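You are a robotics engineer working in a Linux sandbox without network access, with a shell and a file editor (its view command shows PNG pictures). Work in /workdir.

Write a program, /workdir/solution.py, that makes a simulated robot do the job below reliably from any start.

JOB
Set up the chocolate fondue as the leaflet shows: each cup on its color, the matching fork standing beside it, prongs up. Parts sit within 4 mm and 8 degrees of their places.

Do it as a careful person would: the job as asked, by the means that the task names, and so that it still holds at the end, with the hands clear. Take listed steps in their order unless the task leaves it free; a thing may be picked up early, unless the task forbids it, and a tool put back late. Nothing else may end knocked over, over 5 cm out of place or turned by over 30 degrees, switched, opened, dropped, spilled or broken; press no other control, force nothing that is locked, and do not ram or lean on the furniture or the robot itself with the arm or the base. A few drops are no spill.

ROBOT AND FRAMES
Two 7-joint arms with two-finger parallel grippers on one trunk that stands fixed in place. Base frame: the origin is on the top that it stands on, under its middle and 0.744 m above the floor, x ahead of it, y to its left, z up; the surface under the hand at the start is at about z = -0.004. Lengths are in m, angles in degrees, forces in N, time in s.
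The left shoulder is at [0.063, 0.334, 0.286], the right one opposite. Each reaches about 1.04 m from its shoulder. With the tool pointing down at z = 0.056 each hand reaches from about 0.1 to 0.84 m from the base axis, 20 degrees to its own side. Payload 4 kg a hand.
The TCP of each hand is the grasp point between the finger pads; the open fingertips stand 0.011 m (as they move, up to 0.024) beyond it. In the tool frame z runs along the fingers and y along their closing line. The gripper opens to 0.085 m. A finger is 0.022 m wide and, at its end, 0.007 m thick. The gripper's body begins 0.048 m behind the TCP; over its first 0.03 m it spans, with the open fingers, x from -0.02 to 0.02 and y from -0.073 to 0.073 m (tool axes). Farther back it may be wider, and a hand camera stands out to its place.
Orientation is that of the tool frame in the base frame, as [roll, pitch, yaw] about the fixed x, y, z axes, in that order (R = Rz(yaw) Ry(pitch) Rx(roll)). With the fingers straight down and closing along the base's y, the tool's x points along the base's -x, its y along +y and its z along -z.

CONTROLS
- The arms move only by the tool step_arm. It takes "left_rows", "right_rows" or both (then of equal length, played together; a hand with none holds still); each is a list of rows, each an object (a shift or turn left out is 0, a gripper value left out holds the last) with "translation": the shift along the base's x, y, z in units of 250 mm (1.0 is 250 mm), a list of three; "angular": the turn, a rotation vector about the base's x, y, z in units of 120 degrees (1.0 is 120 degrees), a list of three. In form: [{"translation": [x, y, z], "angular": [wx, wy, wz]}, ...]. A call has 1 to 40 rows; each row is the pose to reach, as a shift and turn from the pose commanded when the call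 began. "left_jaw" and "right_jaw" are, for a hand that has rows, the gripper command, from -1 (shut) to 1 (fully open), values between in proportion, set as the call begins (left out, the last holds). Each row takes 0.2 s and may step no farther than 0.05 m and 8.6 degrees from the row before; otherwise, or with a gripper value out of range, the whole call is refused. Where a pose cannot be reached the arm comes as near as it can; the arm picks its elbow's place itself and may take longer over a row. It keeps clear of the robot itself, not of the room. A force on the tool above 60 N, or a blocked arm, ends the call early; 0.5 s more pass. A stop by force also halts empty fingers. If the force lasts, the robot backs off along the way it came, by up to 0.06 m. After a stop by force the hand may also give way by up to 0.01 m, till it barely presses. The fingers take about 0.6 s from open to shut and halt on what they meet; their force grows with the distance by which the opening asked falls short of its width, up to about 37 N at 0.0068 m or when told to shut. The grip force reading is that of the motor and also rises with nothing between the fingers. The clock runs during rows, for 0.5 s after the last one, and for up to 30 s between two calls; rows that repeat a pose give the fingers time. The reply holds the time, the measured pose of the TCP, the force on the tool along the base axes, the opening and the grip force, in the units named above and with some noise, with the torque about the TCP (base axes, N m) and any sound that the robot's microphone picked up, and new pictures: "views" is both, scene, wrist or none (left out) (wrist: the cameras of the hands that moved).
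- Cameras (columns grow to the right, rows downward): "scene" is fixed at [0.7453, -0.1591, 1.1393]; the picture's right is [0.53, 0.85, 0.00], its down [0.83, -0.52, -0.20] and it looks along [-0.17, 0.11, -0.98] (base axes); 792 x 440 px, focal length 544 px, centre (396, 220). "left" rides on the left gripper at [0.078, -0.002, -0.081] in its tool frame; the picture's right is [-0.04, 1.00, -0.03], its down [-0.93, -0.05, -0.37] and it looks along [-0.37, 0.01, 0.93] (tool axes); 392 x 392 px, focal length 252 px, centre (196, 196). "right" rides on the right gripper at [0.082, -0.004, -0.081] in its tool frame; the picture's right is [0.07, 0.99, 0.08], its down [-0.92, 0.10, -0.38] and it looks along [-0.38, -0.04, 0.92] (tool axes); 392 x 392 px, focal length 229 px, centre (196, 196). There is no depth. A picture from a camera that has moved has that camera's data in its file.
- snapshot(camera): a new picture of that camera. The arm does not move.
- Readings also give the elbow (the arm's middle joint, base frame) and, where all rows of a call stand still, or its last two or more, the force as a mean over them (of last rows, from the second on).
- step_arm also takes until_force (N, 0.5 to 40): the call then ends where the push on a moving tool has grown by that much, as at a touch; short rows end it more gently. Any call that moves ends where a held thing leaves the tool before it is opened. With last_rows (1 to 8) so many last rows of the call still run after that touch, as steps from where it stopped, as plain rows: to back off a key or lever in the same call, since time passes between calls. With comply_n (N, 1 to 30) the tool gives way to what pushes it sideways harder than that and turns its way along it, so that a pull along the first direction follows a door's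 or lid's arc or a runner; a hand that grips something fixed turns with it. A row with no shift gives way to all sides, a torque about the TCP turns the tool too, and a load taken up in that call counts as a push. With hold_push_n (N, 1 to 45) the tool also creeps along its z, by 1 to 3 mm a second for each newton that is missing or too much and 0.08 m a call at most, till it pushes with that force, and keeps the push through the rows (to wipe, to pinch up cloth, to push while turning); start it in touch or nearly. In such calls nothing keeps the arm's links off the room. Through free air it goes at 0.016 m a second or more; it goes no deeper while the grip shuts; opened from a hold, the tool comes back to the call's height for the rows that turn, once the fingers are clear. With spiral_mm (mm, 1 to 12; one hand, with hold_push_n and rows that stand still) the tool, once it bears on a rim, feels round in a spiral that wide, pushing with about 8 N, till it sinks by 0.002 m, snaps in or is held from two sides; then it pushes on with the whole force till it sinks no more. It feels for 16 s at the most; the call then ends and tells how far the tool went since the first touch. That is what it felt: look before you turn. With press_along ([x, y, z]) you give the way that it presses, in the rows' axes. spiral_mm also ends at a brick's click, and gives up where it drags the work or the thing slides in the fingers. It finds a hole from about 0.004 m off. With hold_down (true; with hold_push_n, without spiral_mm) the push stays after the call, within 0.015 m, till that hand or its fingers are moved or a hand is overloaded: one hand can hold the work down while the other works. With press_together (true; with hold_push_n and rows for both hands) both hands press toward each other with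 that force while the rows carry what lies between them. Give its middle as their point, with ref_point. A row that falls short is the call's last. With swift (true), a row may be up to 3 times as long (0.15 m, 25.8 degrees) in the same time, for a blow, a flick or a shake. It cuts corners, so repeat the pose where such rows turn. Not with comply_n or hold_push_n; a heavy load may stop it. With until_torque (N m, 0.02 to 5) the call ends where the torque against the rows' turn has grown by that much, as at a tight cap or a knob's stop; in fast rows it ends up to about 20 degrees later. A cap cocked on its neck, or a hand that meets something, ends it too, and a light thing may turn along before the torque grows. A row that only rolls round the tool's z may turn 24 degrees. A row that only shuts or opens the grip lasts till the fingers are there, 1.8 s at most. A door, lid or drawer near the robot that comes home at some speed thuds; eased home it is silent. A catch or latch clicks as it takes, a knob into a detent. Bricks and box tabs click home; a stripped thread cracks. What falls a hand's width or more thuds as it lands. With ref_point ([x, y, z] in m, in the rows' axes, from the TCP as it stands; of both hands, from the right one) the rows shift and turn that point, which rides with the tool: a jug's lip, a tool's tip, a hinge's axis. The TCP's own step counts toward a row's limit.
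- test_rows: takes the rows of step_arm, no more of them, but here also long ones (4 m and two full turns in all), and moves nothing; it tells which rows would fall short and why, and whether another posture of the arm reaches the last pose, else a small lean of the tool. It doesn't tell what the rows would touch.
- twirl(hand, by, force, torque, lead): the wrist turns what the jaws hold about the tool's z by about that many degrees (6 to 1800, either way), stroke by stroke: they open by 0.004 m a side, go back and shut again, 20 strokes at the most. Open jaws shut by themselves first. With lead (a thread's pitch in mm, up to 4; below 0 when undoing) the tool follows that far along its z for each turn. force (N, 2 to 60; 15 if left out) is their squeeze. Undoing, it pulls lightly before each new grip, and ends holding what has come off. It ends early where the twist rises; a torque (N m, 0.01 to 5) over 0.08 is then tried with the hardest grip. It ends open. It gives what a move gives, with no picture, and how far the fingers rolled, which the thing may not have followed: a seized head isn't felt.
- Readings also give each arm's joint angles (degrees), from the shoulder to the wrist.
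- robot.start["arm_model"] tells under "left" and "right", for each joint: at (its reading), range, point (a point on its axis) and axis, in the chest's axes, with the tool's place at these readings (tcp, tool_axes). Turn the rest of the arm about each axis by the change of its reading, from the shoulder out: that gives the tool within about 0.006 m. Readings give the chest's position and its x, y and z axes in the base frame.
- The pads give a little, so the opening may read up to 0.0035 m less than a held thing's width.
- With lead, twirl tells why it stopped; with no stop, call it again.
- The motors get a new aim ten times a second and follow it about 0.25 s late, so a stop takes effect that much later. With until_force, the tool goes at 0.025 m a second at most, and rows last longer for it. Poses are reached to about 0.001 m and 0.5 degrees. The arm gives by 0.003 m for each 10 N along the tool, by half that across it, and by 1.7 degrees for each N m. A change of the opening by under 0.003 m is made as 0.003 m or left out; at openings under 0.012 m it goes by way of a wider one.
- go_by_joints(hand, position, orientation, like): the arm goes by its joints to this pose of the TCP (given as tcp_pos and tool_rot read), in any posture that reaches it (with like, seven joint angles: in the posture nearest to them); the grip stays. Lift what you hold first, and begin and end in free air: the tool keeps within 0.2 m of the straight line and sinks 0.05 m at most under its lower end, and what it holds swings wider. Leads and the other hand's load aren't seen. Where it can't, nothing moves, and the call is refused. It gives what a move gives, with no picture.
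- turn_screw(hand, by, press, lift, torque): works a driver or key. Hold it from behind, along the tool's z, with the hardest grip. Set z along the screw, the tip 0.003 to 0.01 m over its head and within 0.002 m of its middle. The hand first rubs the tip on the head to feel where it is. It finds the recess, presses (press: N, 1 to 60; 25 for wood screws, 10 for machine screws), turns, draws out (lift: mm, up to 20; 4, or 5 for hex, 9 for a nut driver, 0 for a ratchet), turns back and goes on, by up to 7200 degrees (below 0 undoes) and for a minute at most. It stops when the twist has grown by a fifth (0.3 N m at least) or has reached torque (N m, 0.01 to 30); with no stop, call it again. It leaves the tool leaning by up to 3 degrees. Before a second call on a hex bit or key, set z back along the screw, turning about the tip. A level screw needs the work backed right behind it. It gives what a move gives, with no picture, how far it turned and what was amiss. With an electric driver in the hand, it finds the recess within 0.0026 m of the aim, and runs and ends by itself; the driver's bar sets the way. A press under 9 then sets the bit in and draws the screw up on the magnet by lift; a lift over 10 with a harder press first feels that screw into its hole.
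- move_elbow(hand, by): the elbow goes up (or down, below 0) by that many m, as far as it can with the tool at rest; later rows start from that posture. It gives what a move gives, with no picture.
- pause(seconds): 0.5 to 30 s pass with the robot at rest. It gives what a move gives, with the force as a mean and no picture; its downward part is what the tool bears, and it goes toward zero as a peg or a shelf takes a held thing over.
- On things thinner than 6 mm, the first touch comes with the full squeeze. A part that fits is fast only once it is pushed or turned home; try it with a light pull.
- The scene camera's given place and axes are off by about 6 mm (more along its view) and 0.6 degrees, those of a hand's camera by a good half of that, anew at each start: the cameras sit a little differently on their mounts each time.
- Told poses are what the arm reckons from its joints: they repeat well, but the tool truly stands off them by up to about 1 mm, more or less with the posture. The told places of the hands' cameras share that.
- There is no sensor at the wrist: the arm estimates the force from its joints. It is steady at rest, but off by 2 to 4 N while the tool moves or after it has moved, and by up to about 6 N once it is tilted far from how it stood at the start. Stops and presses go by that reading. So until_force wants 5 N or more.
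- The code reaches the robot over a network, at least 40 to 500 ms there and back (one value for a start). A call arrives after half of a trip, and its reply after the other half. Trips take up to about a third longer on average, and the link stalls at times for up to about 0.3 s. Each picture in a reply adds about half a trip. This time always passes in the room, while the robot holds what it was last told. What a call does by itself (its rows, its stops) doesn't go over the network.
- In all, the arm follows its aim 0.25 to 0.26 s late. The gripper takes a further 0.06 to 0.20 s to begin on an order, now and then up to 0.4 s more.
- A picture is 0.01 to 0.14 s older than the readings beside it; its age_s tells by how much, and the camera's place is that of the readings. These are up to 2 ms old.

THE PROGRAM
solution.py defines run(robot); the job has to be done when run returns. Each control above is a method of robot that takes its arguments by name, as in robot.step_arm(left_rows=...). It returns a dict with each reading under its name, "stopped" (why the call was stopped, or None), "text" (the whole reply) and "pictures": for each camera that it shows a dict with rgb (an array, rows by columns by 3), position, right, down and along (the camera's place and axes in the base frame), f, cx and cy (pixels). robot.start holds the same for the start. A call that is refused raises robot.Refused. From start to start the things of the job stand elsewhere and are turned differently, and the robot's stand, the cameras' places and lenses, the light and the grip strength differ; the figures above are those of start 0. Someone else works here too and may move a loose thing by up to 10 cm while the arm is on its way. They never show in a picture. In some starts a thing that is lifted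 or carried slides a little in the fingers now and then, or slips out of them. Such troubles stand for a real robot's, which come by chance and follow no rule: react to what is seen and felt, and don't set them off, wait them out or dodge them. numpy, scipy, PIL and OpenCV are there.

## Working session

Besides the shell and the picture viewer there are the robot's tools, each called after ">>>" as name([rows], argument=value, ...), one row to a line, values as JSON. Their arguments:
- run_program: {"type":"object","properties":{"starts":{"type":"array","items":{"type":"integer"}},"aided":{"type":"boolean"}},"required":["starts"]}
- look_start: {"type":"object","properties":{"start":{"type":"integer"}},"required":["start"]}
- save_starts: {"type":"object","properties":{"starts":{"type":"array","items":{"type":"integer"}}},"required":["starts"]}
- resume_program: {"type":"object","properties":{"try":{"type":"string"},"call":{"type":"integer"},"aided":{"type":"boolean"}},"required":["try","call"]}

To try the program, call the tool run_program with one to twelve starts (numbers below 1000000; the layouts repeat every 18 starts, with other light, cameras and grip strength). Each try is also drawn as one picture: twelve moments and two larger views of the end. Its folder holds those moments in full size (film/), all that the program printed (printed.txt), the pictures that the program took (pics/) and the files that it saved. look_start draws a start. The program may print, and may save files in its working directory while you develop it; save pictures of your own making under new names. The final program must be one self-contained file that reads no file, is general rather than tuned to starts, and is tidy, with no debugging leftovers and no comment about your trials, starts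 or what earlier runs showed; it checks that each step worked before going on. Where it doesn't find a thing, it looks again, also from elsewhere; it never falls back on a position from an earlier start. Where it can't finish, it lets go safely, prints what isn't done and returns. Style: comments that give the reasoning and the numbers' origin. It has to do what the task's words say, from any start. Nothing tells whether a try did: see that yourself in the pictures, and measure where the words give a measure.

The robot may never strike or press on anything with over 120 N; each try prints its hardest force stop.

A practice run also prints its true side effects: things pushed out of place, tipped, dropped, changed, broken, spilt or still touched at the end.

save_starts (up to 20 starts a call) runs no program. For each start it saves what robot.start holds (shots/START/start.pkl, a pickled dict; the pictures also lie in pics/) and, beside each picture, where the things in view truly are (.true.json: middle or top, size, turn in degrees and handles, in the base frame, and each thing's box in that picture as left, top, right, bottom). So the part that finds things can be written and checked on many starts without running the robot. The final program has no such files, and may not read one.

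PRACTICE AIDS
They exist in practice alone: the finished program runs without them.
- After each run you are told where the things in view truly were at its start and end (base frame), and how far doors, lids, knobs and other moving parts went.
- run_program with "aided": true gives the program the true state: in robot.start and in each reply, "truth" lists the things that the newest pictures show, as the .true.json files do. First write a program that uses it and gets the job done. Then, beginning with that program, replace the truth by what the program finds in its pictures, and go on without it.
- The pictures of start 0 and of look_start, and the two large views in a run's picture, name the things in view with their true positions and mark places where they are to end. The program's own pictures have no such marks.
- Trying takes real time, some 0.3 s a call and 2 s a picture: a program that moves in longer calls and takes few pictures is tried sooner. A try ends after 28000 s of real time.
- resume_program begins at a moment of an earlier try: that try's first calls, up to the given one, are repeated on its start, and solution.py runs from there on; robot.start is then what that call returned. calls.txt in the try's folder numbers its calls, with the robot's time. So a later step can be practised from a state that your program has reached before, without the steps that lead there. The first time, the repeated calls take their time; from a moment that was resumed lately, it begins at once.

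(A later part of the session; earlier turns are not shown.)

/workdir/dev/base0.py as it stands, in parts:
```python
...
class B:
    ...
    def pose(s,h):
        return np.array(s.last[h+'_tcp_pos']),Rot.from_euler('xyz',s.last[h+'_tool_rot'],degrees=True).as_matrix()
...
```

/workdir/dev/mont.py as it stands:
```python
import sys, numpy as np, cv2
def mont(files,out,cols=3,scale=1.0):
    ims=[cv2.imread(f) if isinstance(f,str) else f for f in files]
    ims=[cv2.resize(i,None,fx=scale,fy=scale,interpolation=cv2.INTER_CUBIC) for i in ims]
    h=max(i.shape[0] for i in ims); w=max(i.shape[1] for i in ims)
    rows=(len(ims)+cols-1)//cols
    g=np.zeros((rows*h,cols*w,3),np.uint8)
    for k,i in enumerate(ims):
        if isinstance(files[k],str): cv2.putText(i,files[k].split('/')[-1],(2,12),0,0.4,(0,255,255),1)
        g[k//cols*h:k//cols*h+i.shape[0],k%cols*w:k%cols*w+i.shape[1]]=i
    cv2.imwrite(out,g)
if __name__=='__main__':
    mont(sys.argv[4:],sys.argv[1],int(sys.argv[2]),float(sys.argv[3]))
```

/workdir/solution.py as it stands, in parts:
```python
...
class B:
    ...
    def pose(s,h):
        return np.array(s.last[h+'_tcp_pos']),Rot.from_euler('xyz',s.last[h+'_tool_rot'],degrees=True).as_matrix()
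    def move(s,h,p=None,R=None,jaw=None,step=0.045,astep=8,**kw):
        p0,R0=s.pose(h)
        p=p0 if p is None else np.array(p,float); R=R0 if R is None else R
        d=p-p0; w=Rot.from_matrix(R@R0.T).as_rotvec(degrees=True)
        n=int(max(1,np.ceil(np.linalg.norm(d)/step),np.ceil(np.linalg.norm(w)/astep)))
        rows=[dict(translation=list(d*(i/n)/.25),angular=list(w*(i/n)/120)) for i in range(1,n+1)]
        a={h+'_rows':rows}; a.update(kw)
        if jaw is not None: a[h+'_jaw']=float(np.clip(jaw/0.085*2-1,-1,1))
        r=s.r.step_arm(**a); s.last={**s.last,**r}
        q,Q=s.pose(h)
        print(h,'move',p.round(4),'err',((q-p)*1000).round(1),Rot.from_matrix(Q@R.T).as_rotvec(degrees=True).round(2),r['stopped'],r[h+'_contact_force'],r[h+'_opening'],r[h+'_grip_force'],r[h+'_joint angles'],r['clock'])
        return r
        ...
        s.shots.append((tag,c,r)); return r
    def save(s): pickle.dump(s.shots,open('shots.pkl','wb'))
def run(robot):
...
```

View /tmp/g0.png

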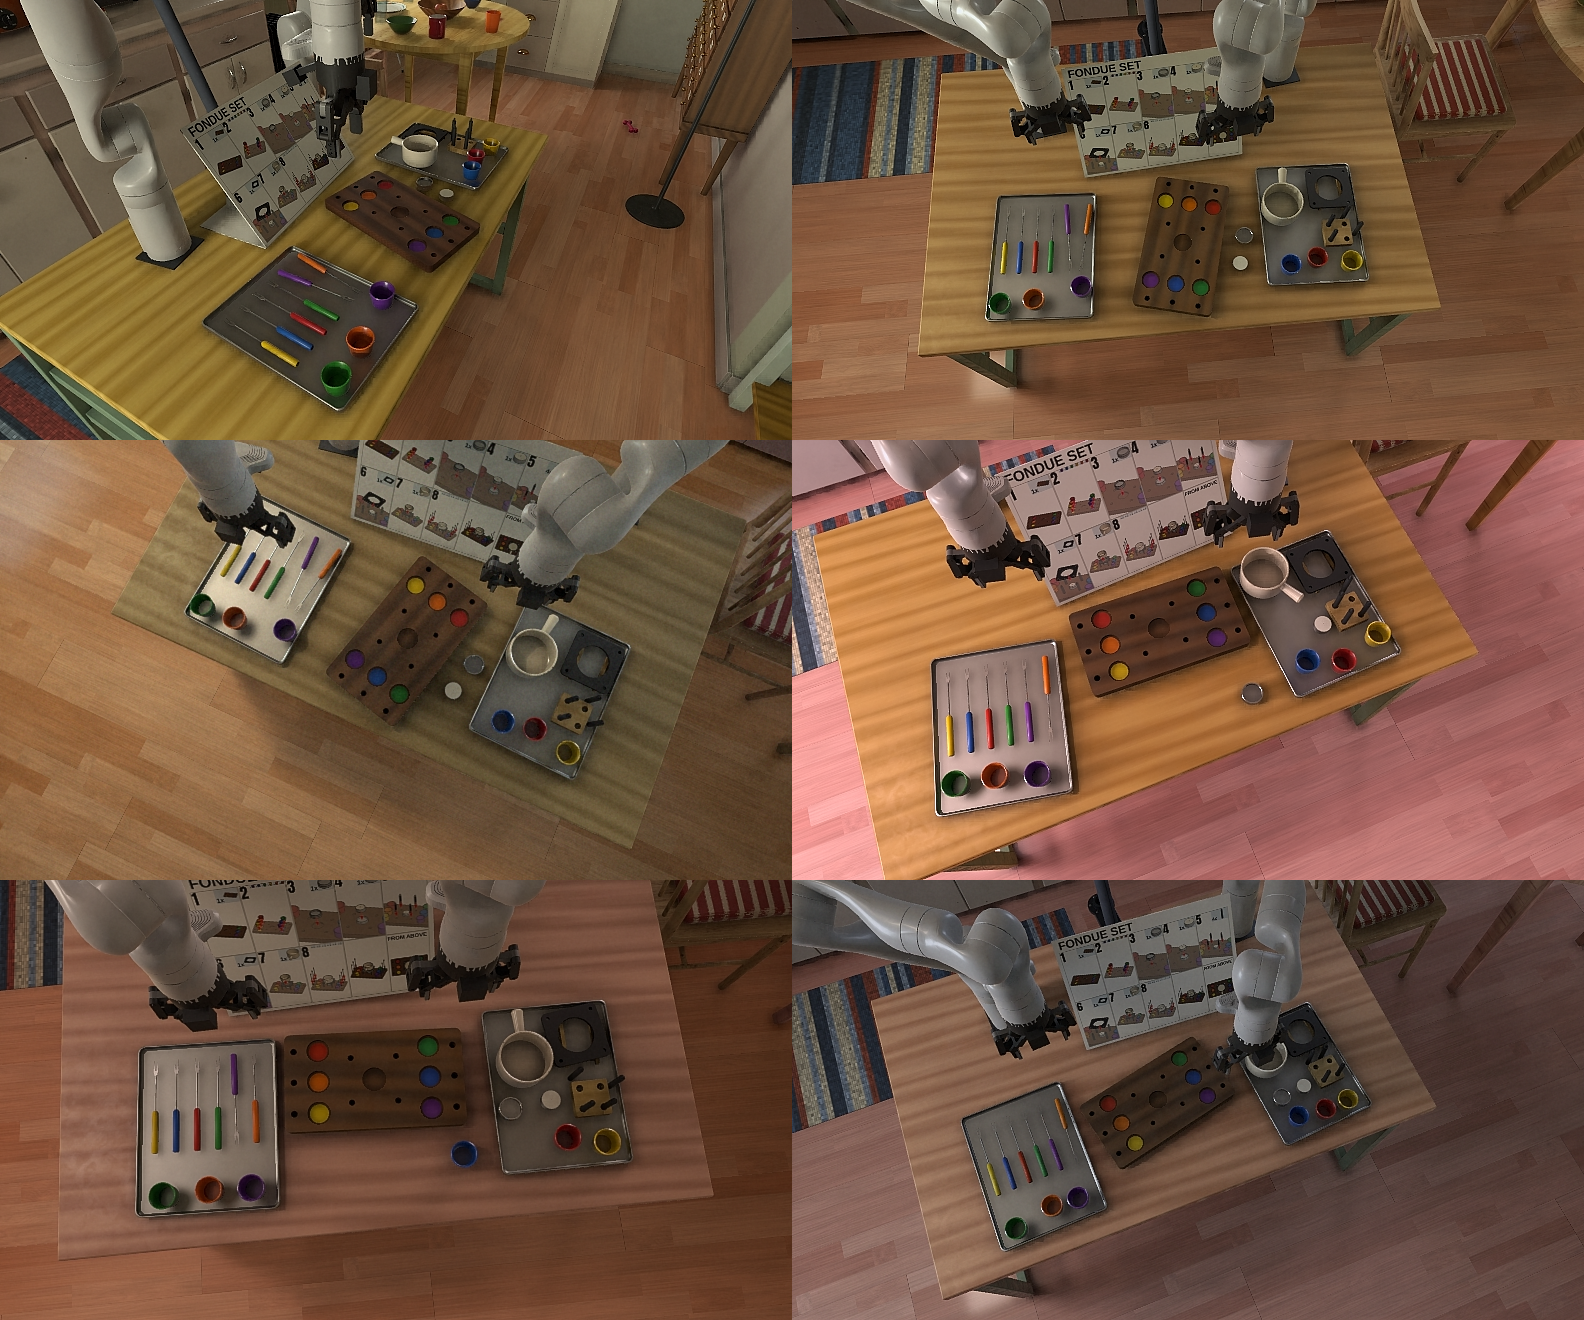

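```bash
cd /workdir; cat > dev/p1_geom.py <<'E'
import itertools

import cv2
import numpy as np
from scipy import ndimage
from scipy.optimize import least_squares
from scipy.spatial.transform import Rotation

X, Y, Z = np.eye(3)
DOWN = np.diag([-1.0, 1.0, -1.0])  # the tool with its fingers down, closing along the base's y


# ---------------------------------------------------------------- geometry

def unit(v):
    v = np.asarray(v, float)
    return v / np.maximum(np.linalg.norm(v, axis=-1, keepdims=True), 1e-12)


def norm(v):
    return np.linalg.norm(v, axis=-1)


def wrap(degrees, period=360.0):
    return (degrees + period / 2) % period - period / 2


def turn(axis, degrees):
    return cv2.Rodrigues(unit(axis) * np.radians(degrees))[0]


def rotvec(matrix):
    """Rotation vector in degrees."""
    return Rotation.from_matrix(matrix).as_rotvec(degrees=True)


def heading(v):
    return float(np.degrees(np.arctan2(v[1], v[0])))


def angle_between(a, b):
    return float(np.degrees(np.arccos(np.clip(unit(a) @ unit(b), -1, 1))))


def swing(a, b):
    """The smallest rotation that takes direction a to direction b."""
    axis = np.cross(a, b)
    if norm(axis) < 1e-9:
        axis = np.cross(a, X if abs(a[0]) < 0.9 else Y)
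    return turn(axis, angle_between(a, b))


class Pose:
    """A rigid placement: pose @ pose chains two of them, pose(points) carries points along."""

    def __init__(self, p=(0, 0, 0), R=np.eye(3)):
        self.p, self.R = np.array(p, float), np.array(R, float)

    def __matmul__(self, other):
        return Pose(self.p + self.R @ other.p, self.R @ other.R)

    def __call__(self, points):
        return np.asarray(points) @ self.R.T + self.p

    def inverse(self):
        return Pose(-self.p @ self.R, self.R.T)

    def shifted(self, by):
        return Pose(self.p + by, self.R)

    def nudged(self, six):
        """Shifted by six[:3] (m) and turned by six[3:] (rad), along its own axes."""
        return self @ Pose(six[:3], cv2.Rodrigues(np.array(six[3:6], float))[0])

    @property
    def axis(self):
        return self.R[:, 2]


E
cat > dev/p2_kin.py <<'E'
# ---------------------------------------------------------------- the arm's joints

def about(axis, degrees):
    """A stack of rotations about the y or z axis."""
    c, s = np.cos(np.radians(degrees)), np.sin(np.radians(degrees))
    i, j, k = (2, 0, 1) if axis == "y" else (0, 1, 2)
    R = np.zeros(c.shape + (3, 3))
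    R[..., i, i], R[..., i, j], R[..., j, i], R[..., j, j], R[..., k, k] = c, -s, s, c, 1
    return R


class Chain:
    """An arm as ball joint, elbow, ball joint, with the lengths and senses of its told model.

    This leaves out side offsets of about 1 cm. It only has to tell which poses are in reach and
    in which posture; the robot solves the exact angles itself."""

    SWIVELS = np.array([0.0, 20, -20, 40, -40, 60, -60])  # of the elbow, from straight up
    MARGINS = np.array([15.0, 10, 15, 6, 15, 9, 18])  # kept to the joints' limits, degrees
    LEAST_BEND = 24.0  # a straighter elbow makes small tool moves into large joint moves

    def __init__(self, model, chest):
        point, axis = chest(model["point"]), np.array(model["axis"]) @ chest.R.T
        tcp, at = chest(model["tcp"]), np.array(model["at"])
        self.shoulder = np.append(point[0, :2], point[1, 2])
        links = [point[3] - point[1], point[5] - point[3], tcp - point[5]]
        self.upper, self.fore, self.hand = norm(links)
        self.sense = np.ones(7)
        self.sense[::2] = np.sign(np.sum(axis[::2] * np.array([Z] + links), axis=1))
        limits = np.array(model["range"])
        self.low, self.high = limits[:, 0] + self.MARGINS, limits[:, 1] - self.MARGINS
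        self.low[3] = self.LEAST_BEND
        self.flange = np.eye(3)
        self.flange = self.forward(at)[3].T @ chest.R @ np.array(model["tool_axes"]).T

    def forward(self, q):
        """Elbow, wrist, TCP and tool rotation at these readings."""
        a = np.moveaxis(q * self.sense, -1, 0)
        R = about("z", a[0]) @ about("y", a[1])
        elbow = self.shoulder + self.upper * R[..., 2]
        R = R @ about("z", a[2]) @ about("y", a[3])
        wrist = elbow + self.fore * R[..., 2]
        R = R @ about("z", a[4]) @ about("y", a[5]) @ about("z", a[6]) @ self.flange
        return elbow, wrist, wrist + self.hand * R[..., 2], R

    def postures(self, p, R):
        """Joint angles [pose, swivel, 7] for stacked tool poses, and which of them are usable."""
        reach = p - self.hand * R[..., 2] - self.shoulder
        d = norm(reach)[:, None, None]
        along = unit(reach)[:, None]
        up = unit(Z - along * along[..., 2:])
        swivel = np.radians(self.SWIVELS)[:, None]
        out = up * np.cos(swivel) + np.cross(along, up) * np.sin(swivel)
        foot = (self.upper ** 2 - self.fore ** 2 + d ** 2) / (2 * d)
        upper = along * foot + out * np.sqrt(np.maximum(self.upper ** 2 - foot ** 2, 0))
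        tool = (R @ self.flange.T)[:, None]
        frame, angles = np.eye(3), []
        for link in (upper, reach[:, None] - upper, np.broadcast_to(tool[..., 2], upper.shape)):
            v = (unit(link)[..., None, :] @ frame)[..., 0, :]
            angles += [np.degrees(np.arctan2(v[..., 1], v[..., 0])),
                       np.degrees(np.arccos(np.clip(v[..., 2], -1, 1)))]
            if len(angles) == 6:  # of the wrist's two solutions, the one with joint 5 nearer zero
                flip = np.abs(angles[4]) > 120
                angles[4], angles[5] = wrap(angles[4] + 180 * flip), np.where(flip, -1, 1) * angles[5]
            frame = frame @ about("z", angles[-2]) @ about("y", angles[-1])
        roll = np.swapaxes(frame, -1, -2) @ tool
        angles.append(np.degrees(np.arctan2(roll[..., 1, 0], roll[..., 0, 0])))
        q = np.stack(angles, -1) * self.sense
        usable = np.all((q > self.low) & (q < self.high), -1)
        # With joint 2 or 6 near zero two axes line up, and the joints beside them would whirl.
        return q, usable & (np.abs(q[..., 5]) > 18) & (np.abs(q[..., 1]) > 6)


E
cat > /tmp/a.py <<'E'
exec(open('dev/p1_geom.py').read()); exec(open('dev/p2_kin.py').read())
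import pickle
for i in (0,1,2):
  s=pickle.load(open(f'shots/{i}/start.pkl','rb'))
  for h in('left','right'):
    c=Chain(s['arm_model'][h],Pose(s['chest position'],np.array(s['chest axes']).T))
    q=np.array(s[h+'_joint angles'])
    print(c.sense,c.upper,c.fore,c.hand,rotvec(c.flange).round(1),c.forward(q)[2]-s[h+'_tcp_pos'],q)
    Q,ok=c.postures(np.array([s[h+'_tcp_pos']]),DOWN[None])
    if i==0: print(Q.round(0),ok,c.forward(Q)[2][0,3])
E
python3 /tmp/a.py
```

```text
[-1.  1.  1.  1.  1.  1.  1.] 0.4208077949375672 0.31447700051900584 0.30950042003204203 [  -0.   -0. -180.] [0.00110247 0.00035147 0.00040406] [ 35.7  11.5  -3.6  87.7   0.7  80.9 140.6]
[[[  39.   11.    0.   88.   -0.   81.  141.]
  [  81.   17.   57.   88.  -15.   83.  157.]
  [  -4.   17.  -57.   88.   15.   83.  126.]
  [  91.   28.   83.   88.  -28.   89.  172.]
  [ -14.   28.  -83.   88.   28.   89.  111.]
  [  91.   40.   99.   88.  -40.   97. -175.]
  [ -13.   40.  -99.   88.   40.   97.   98.]]] [[ True False  True False  True False  True]] [0.3667004  0.08400069 0.3383996 ]
[ 1.  1. -1.  1. -1.  1. -1.] 0.42082512014610957 0.31441177451305474 0.309500403876974 [   0.   -0. -180.] [ 0.01389799 -0.00036359 -0.00586045] [-36.8  30.6 -74.6  83.1  29.5  88.2 143.5]
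[[[   8.   14.    0.   85.   -0.   81.  172.]
  [ -28.   20.  -51.   85.   15.   83.  157.]
  [  44.   20.   51.   85.  -15.   83. -173.]
  [ -39.   30.  -78.   85.   29.   89.  142.]
  [  56.   30.   78.   85.  -29.   89. -159.]
  [ -41.   41.  -95.   85.   41.   98.  130.]
  [  57.   41.   95.   85.  -41.   98. -146.]]] [[False  True False  True False  True  True]] [ 0.47070007 -0.27159975  0.33499933]
[-1.  1.  1.  1.  1.  1.  1.] 0.4208458865277508 0.3144532856403269 0.3095012924045261 [  0.  -0. 180.] [ 5.24543184e-03 -1.86103470e-03 -6.27649175e-05] [ 13.    6.9 -24.5  88.    2.9  85.5 142.4]
[ 1.  1. -1.  1. -1.  1. -1.] 0.420780729238235 0.31443035532597613 0.30950006462035445 [ -0.  -0. 180.] [ 0.00868345  0.00132417 -0.00337633] [ -2.3  21.9 -41.4  88.4  14.8  75.3 139.2]
[-1.  1.  1.  1.  1.  1.  1.] 0.42081741884099816 0.31439953880373306 0.30950040387695776 [  0.   0. 180.] [ 0.0074057   0.0003891  -0.00194625] [ -9.3  12.8 -34.3  99.1   7.6  70.6 153.1]
[ 1.  1. -1.  1. -1.  1. -1.] 0.42078921088830207 0.3144950715035134 0.30950008077543373 [   0.    0. -180.] [ 0.00513783  0.00115206 -0.00058657] [ 13.9   6.5 -22.9  88.    2.5  86.  143.2]
```

```bash
cd /workdir; cat > dev/exp_base.py <<'E'
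import pickle
def tool(yaw,tilt=0):
    return turn(Z,yaw)@turn(Y,-tilt)@DOWN
class B:
    def __init__(s,robot):
        s.r=robot; s.last=dict(robot.start); s.shots=[]
        st=robot.start
        s.ch={h:Chain(st['arm_model'][h],Pose(st['chest position'],np.array(st['chest axes']).T)) for h in('left','right')}
    def pose(s,h):
        return np.array(s.last[h+'_tcp_pos']),Rotation.from_euler('xyz',s.last[h+'_tool_rot'],degrees=True).as_matrix()
    def rep(s,h,r,p,R,w):
        s.last={**s.last,**r}
        q,Q=s.pose(h)
        print(h,w,p.round(4),'err',((q-p)*1000).round(1),rotvec(Q@R.T).round(2),r['stopped'],r[h+'_contact_force'],r[h+'_opening'],r[h+'_grip_force'],r[h+'_joint angles'],r['clock'],{k:v for k,v in r.items() if not k.startswith(('left_','right_','chest')) and k not in('stopped','text','clock','truth','pictures') and 'joints allow' not in k})
    def move(s,h,p=None,R=None,jaw=None,step=0.045,astep=8,hold=0,**kw):
        p0,R0=s.pose(h)
        p=p0 if p is None else np.array(p,float); R=R0 if R is None else R
        d=p-p0; w=rotvec(R@R0.T)
        n=int(max(1,np.ceil(np.linalg.norm(d)/step),np.ceil(np.linalg.norm(w)/astep)))
        rows=[dict(translation=list(d*(i/n)/.25),angular=list(w*(i/n)/120)) for i in range(1,n+1)]
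        rows+=rows[-1:]*hold
        a={h+'_rows':rows}; a.update(kw)
        if jaw is not None: a[h+'_jaw']=float(np.clip(jaw/0.085*2-1,-1,1))
        r=s.r.step_arm(**a); s.rep(h,r,p,R,'move')
        return r
    def go(s,h,p,R):
        p=np.array(p,float)
        q,ok=s.ch[h].postures(p[None],R[None])
        if not ok.any(): print('no posture',p); return False
        like=q[0][np.argmax(ok[0])]
        try: r=s.r.go_by_joints(hand=h,position=list(p),orientation=list(Rotation.from_matrix(R).as_euler('xyz',degrees=True)),like=list(like))
        except s.r.Refused as e: print('refused',e,p,like); return False
        print('like',like.round(0)); s.rep(h,r,p,R,'go'); return True
    def view(s,h,target,dist,yaw,tilt=0,tag=''):
        R=tool(yaw,tilt); cam=np.array([0.08,0,-0.081]); al=unit([-.3,0,.95])
        if s.go(h,np.array(target)-R@(cam+al*dist),R): s.snap(h,tag)
    def snap(s,c,tag=''):
        r=s.r.snapshot(camera=c); s.last={**s.last,**r}
        s.shots.append((tag,c,dict(s.last))); return r
    def save(s): pickle.dump(s.shots,open('shots.pkl','wb'))
E
cat dev/p1_geom.py dev/p2_kin.py dev/exp_base.py > solution.py; cat >> solution.py <<'E'
def run(robot):
    b=B(robot)
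    b.go('right',[0.35,-0.55,0.3],tool(60))
    c=[0.512,-0.063,0.019]
    for yaw,d,t in ((0,.35,0),(60,.3,0),(120,.25,0),(180,.35,10),(240,.25,0),(200,.2,10),(100,.2,25),(20,.2,-15),(20,.22,25)):
        b.view('left',c,d,yaw,t,'cal')
    for yaw in (45,135,225,300):
        b.view('left',[0.54,0.27,0.02],.3,yaw,0,'tray')
    b.go('left',[0.35,0.55,0.3],tool(200))
    for yaw,d,t in ((70,.35,0),(120,.3,0),(180,.25,0),(240,.35,10),(300,.25,0),(260,.2,10),(200,.2,25),(120,.2,-15),(100,.22,25)):
        b.view('right',c,d,yaw,t,'cal')
    b.go('right',[0.5,-0.2,0.3],tool(180))
    b.go('left',[0.5,0.3,0.35],tool(90))
    b.view('left',[0.5,-0.2,0.39],0.3,90,-107,'grip')
    b.move('right',jaw=0.045,hold=4); b.snap('left','grip')
    b.move('right',R=tool(90),jaw=0.085); b.snap('left','grip')
    b.view('left',[0.5,-0.2,0.33],0.2,90,-107,'grip')
    for j in (0.06,0.045,0.022,0.0):
        b.move('right',jaw=j,hold=4); b.snap('left','grip'); b.snap('right','own')
    b.view('left',[0.5,-0.2,0.36],0.24,90,-107,'grip')
    b.move('right',R=tool(180)); b.snap('left','grip')
    b.save()
E
```

```text
(no output)
```

>>> run_program(starts=[0], aided=true)

```text
start 0: the program ran to its end; ended at 137 s after 63 calls; force stops 0; side effects: none; picture: runs/005_start0/film.png
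truly, at the start (base frame, m): fondue board middle [0.512, -0.063, 0.007], turned -24.0 degrees; candle holder middle [0.53, 0.091, 0.004], turned 85.0 degrees; tea light middle [0.597, 0.061, 0.004], turned 54.0 degrees; stand post middle [0.596, 0.295, 0.04], turned 171.0 degrees; stand post middle [0.557, 0.303, 0.04], turned 159.0 degrees; stand post middle [0.593, 0.361, 0.04], turned -64.0 degrees; stand post middle [0.545, 0.347, 0.04], turned -121.0 degrees; pot rest middle [0.459, 0.339, 0.011], turned -102.0 degrees; fondue pot middle [0.46, 0.209, 0.029], turned -109.0 degrees; red dipping cup middle [0.636, 0.243, 0.017], turned 45.0 degrees; red fondue fork middle [0.404, -0.41, 0.006], turned -103.0 degrees; orange dipping cup middle [0.566, -0.438, 0.017], turned -83.0 degrees; orange fondue fork middle [0.433, -0.292, 0.006], turned 71.0 degrees; yellow dipping cup middle [0.665, 0.319, 0.017], turned 39.0 degrees; yellow fondue fork middle [0.387, -0.484, 0.006], turned -103.0 degrees; green dipping cup middle [0.555, -0.515, 0.017], turned 15.0 degrees
truly, at the end (base frame, m): fondue board middle [0.512, -0.063, 0.007], turned -24.0 degrees; candle holder middle [0.53, 0.091, 0.004], turned 85.0 degrees; tea light middle [0.597, 0.061, 0.004], turned 54.0 degrees; stand post middle [0.596, 0.295, 0.04], turned 171.0 degrees; stand post middle [0.557, 0.303, 0.04], turned 159.0 degrees; stand post middle [0.593, 0.361, 0.04], turned -64.0 degrees; stand post middle [0.545, 0.347, 0.04], turned -121.0 degrees; pot rest middle [0.459, 0.339, 0.011], turned -102.0 degrees; fondue pot middle [0.46, 0.209, 0.029], turned -109.0 degrees; red dipping cup middle [0.636, 0.243, 0.017], turned 45.0 degrees; red fondue fork middle [0.404, -0.41, 0.006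], turned -103.0 degrees; orange dipping cup middle [0.566, -0.438, 0.017], turned -83.0 degrees; orange fondue fork middle [0.433, -0.292, 0.006], turned 71.0 degrees; yellow dipping cup middle [0.665, 0.319, 0.017], turned 39.0 degrees; yellow fondue fork middle [0.387, -0.484, 0.006], turned -103.0 degrees; green dipping cup middle [0.555, -0.515, 0.017], turned 15.0 degrees
9 -0.0634  0.1305] err [-0.3 -0.1 -0.5] [ 0.1  -0.02  0.2 ] None [-0.5, 0.2, 0.8] 0.0853 0.1 [34.4, 43.3, -0.2, 76.7, 7.8, 67.2, 42.1] 97.0 {}
like [ 28.  63.  -0.  39.  -3. 102.  -8.]
right go [ 0.5387 -0.0533  0.1268] err [-0.1 -0.2 -0.1] [0.09 0.03 0.06] None [-1.5, -0.8, 0.5] 0.0853 0.0 [28.3, 63.0, 1.0, 39.7, -4.3, 102.0, -7.5] 100.5 {}
like [  44.   42.    0.   82.   17.   60. -113.]
right go [ 0.4883 -0.0219  0.1199] err [-0.6  0.1 -0.2] [-0.1   0.17 -0.05] None [0.6, 1.0, 0.6] 0.0853 0.0 [45.3, 42.3, 2.2, 82.3, 15.1, 60.2, -111.8] 106.8 {}
like [ 11.  37.  -0.  93. -32.  54. -72.]
right go [ 0.5193 -0.1043  0.1415] err [ 0.1 -0.3 -0.1] [-0.07 -0.2   0.22] None [-0.4, -0.1, 1.1] 0.0853 0.1 [11.0, 36.5, -0.3, 93.4, -31.3, 53.8, -71.4] 110.3 {}
like [ 16.  21.   0.  81.   0.  77. -16.]
right go [ 0.5 -0.2  0.3] err [ 0.2 -0.5 -0.2] [-0.1  0.2 -0.1] None [-0.7, 0.8, 1.4] 0.0853 0.0 [16.0, 21.4, -0.3, 81.2, 0.1, 77.7, -16.4] 114.1 {}
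like [ 4. 18.  0. 77. -0. 85. 86.]
left go [0.5  0.3  0.35] err [-0.3 -0.4 -0.4] [0.1 0.1 0.3] None [0.6, -0.3, 0.4] 0.0853 0.0 [3.7, 17.8, -0.2, 77.3, 0.2, 85.1, 85.8] 118.4 {}
refused it found no way there; nothing moved [ 0.5        -0.00086304  0.33992956] [-33.06019268  73.95446151 -63.90157377 107.5448334  -71.87397604
  50.60761831 155.40791538]
right move [ 0.5003 -0.2004  0.2997] err [ 0.   0.  -0.1] [0. 0. 0.] None [-0.7, 0.8, 1.5] 0.0452 0.0 [16.0, 21.4, -0.3, 81.2, 0.1, 77.7, -16.5] 120.6 {}
right move [ 0.5003 -0.2004  0.2996] err [-0.6  0.6  0.5] [-0.1 -0.2  0.1] None [-1.2, 0.0, -0.1] 0.0853 0.1 [28.1, 21.2, 17.2, 82.1, -6.2, 77.5, -100.5] 123.9 {}
no posture [ 0.5        -0.10085884  0.27901228]
right move [ 0.4997 -0.1998  0.3001] err [ 0.2 -0.4  0. ] [-0.   0.1  0.1] None [-0.8, 0.2, -0.1] 0.0601 0.0 [28.0, 21.2, 17.2, 82.1, -6.2, 77.5, -100.3] 126.2 {}
right move [ 0.4999 -0.2002  0.3001] err [0. 0. 0.] [0. 0. 0.] None [-0.9, 0.2, -0.1] 0.0452 0.0 [28.0, 21.2, 17.2, 82.1, -6.2, 77.5, -100.3] 128.5 {}
right move [ 0.4999 -0.2002  0.3001] err [ 0.   0.  -0.1] [0. 0. 0.] None [-0.8, 0.1, -0.1] 0.0221 0.1 [28.0, 21.2, 17.2, 82.1, -6.2, 77.5, -100.3] 131.0 {}
right move [ 0.4999 -0.2002  0.3   ] err [0. 0. 0.] [0.  0.  0.1] None [-0.9, 0.2, -0.1] 0.0 28.5 [28.0, 21.2, 17.2, 82.1, -6.2, 77.5, -100.3] 133.3 {}
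no posture [ 0.5        -0.06086052  0.30937919]
right move [ 0.4999 -0.2002  0.3   ] err [0.  0.4 0. ] [-0.1 -0.2 -0.3] None [-1.3, -0.2, 1.2] 0.0 27.8 [16.0, 21.1, -0.7, 81.5, 0.4, 77.2, -17.0] 136.8 {}
```

```bash
cd /workdir; head -40 runs/005_start0/printed.txt | cut -c1-200; P=runs/005_start0/pics; F=($(ls $P/*.png)); python3 dev/mont.py /tmp/m.png 5 0.9 ${F[@]:3:22} ${F[@]:28:1} ${F[@]:32:1} ${F[@]:34:1}
```

```text
like [-37.   9.   0.  98.  -0.  73. -83.]
right go [ 0.35 -0.55  0.3 ] err [ 0.3  0.  -0.2] [-0.17  0.1   0.3 ] None [0.3, 2.0, 0.1] 0.0853 0.0 [-38.2, 8.7, -1.2, 98.4, 0.4, 72.8, -82.9] 12.1 {}
like [ 43.  39.   0.  56.  -0.  85. 137.]
left go [ 0.4866 -0.063   0.2718] err [-0.  -0.8 -0.6] [0.1 0.1 0.1] None [1.6, 0.4, -0.7] 0.0853 0.1 [41.6, 39.8, -2.3, 55.5, 1.5, 84.9, 136.5] 14.4 {}
like [42. 44. -0. 56. -0. 80. 78.]
left go [ 0.5068 -0.072   0.2241] err [-0.1  0.1  0.2] [ 0.04 -0.14 -0.1 ] None [0.1, 0.0, 0.9] 0.0853 0.0 [41.8, 43.8, -0.3, 56.4, 0.3, 79.7, 78.0] 18.4 {}
like [41. 45.  0. 64. -0. 72. 19.]
left go [ 0.5096 -0.0589  0.1764] err [-0.  -0.3  0.3] [ 0.01 -0.22 -0.1 ] None [0.7, -0.2, -0.4] 0.0853 0.0 [40.6, 44.6, -0.5, 63.8, 0.5, 71.5, 19.0] 22.4 {}
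no posture [ 0.58090042 -0.063       0.26350407]
like [  41.   46.    0.   62.    0.   72. -101.]
left go [ 0.5096 -0.0671  0.1764] err [-0.1 -0.3 -0.3] [ 0.12 -0.19 -0.2 ] None [0.6, -0.4, -0.2] 0.0853 0.0 [42.3, 45.5, 1.8, 62.1, -1.2, 72.3, -100.5] 29.5 {}
like [ 37.  52.   0.  58.  -9.  75. -54.]
left go [ 0.5116 -0.0631  0.1305] err [ 0.2 -0.1  0.1] [0.  0.  0.3] None [1.1, -0.7, 0.6] 0.0853 0.1 [36.7, 52.0, 0.1, 58.3, -8.7, 75.3, -54.3] 32.9 {}
no posture [ 0.51693979 -0.09101495  0.12679369]
like [ 31.  60.   0.  44. -12.  86. 130.]
left go [ 0.5566 -0.0468  0.1199] err [-0.3  0.1 -0.3] [ 0.22 -0.03  0.15] None [0.1, -0.1, 1.1] 0.0853 0.1 [30.2, 60.4, -3.8, 43.7, -8.4, 85.3, 128.9] 43.2 {}
like [57. 41.  0. 83. 31. 54. 84.]
left go [ 0.4726 -0.0774  0.1415] err [-0.4 -0.2  0.6] [-0.24  0.13  0.02] None [1.0, -1.0, -0.6] 0.0853 0.0 [56.3, 41.4, -1.4, 83.3, 31.6, 53.9, 84.0] 46.6 {}
like [  8.  27.  -0.  87.  -0.  66. 127.]
left go [0.5327 0.2627 0.2251] err [0.1 0.2 0.3] [ 0.07 -0.21 -0.  ] None [0.8, -1.1, 0.6] 0.0853 0.1 [7.7, 26.7, -0.5, 87.1, 0.4, 66.1, 126.7] 49.9 {}
like [ 8. 29.  0. 84. -0. 67. 37.]
left go [0.5473 0.2627 0.2251] err [-0.1  0.1 -0.5] [-0.07  0.07 -0.1 ] None [0.3, 0.2, 0.8] 0.0853 0.0 [7.4, 28.7, -0.3, 83.9, 0.1, 67.5, 37.3] 55.5 {}
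like [  6.  28.  -0.  84.   0.  67. -51.]
left go [0.5473 0.2773 0.2251] err [-0.3 -0.1  0.2] [-0.14 -0.14  0.1 ] None [0.2, -0.8, 0.3] 0.0853 0.2 [6.1, 28.2, 0.3, 84.5, -0.3, 67.0, -50.9] 61.0 {}
like [   6.   27.    0.   87.    0.   66. -126.]
left go [0.5348 0.279  0.2251] err [ 0.4 -0.4  0.2] [ 0.19 -0.12 -0.1 ] None [0.4, 0.6, -0.6] 0.0853 0.1 [8.0, 26.7, 2.7, 87.1, -1.1, 66.1, -124.9] 65.8 {}
like [-37.   9.  -0.  98.  -0.  73.  17.]
left go [0.35 0.55 0.3 ] err [-0.1  0.3  0. ] [-0.09 -0.03  0.  ] None [0.7, -0.5, -0.6] 0.0853 0.0 [-38.5, 8.7, -1.2, 98.4, 0.1, 72.9, 17.3] 74.0 {}
like [  29.   28.   -0.   75.   -0.   76. -139.]
right go [ 0.5033 -0.0869  0.2718] err [0.1 0.9 0.1] [ 0.03  0.09 -0.2 ] None [-0.2, -1.4, 0.4] 0.0853 0.0 [28.4, 28.5, -0.4, 75.1, 0.2, 76.4, -139.0] 77.7 {}
like [ 29.  33.  -0.  77.  -0.  70. -89.]
right go [ 0.5172 -0.072   0.2241] err [0.3 0.2 0.3] [-0.06  0.31 -0.2 ] None [0.1, -0.7, 1.5] 0.0853 0.0 [29.2, 33.2, 0.0, 76.2, -0.1, 70.9, -89.4] 81.2 {}
like [ 31.  35.   0.  82.   0.  63. -31.]
right go [ 0.5073 -0.063   0.1764] err [ 0.1  0.3 -0.1] [-0.1  0.2  0.1] None [-0.2, -0.2, 1.7] 0.0853 0.1 [30.0, 35.3, -1.2, 81.9, 0.8, 63.0, -31.3] 85.2 {}
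like [ 36.  50.  -0.  39.   4. 101.  24.]
right go [ 0.5465 -0.0033  0.2635] err [-0.4 -0.1 -0.4] [-0.04  0.14 -0.12] None [-1.0, -0.6, -0.3] 0.0853 0.1 [35.5, 49.8, -1.1, 38.4, 4.8, 101.2, 24.1] 89.1 {}
like [30. 36. -0. 81.  0. 63. 90.]
right go [ 0.5144 -0.0671  0.1764] err [0.  0.1 0.2] [-0.19  0.12 -0.2 ] None [-0.1, 0.0, 0.5] 0.0853 0.1 [29.8, 35.7, -0.3, 81.1, 0.4, 63.4, 89.6] 93.5 {}
like [35. 43.  0. 77.  8. 67. 42.]
right go [ 0.5119 -0.0634  0.1305] err [-0.3 -0.1 -0.5] [ 0.1  -0.02  0.2 ] None [-0.5, 0.2, 0.8] 0.0853 0.1 [34.4, 43.3, -0.2, 76.7, 7.8, 67.2, 42.1] 97.0 {}
```

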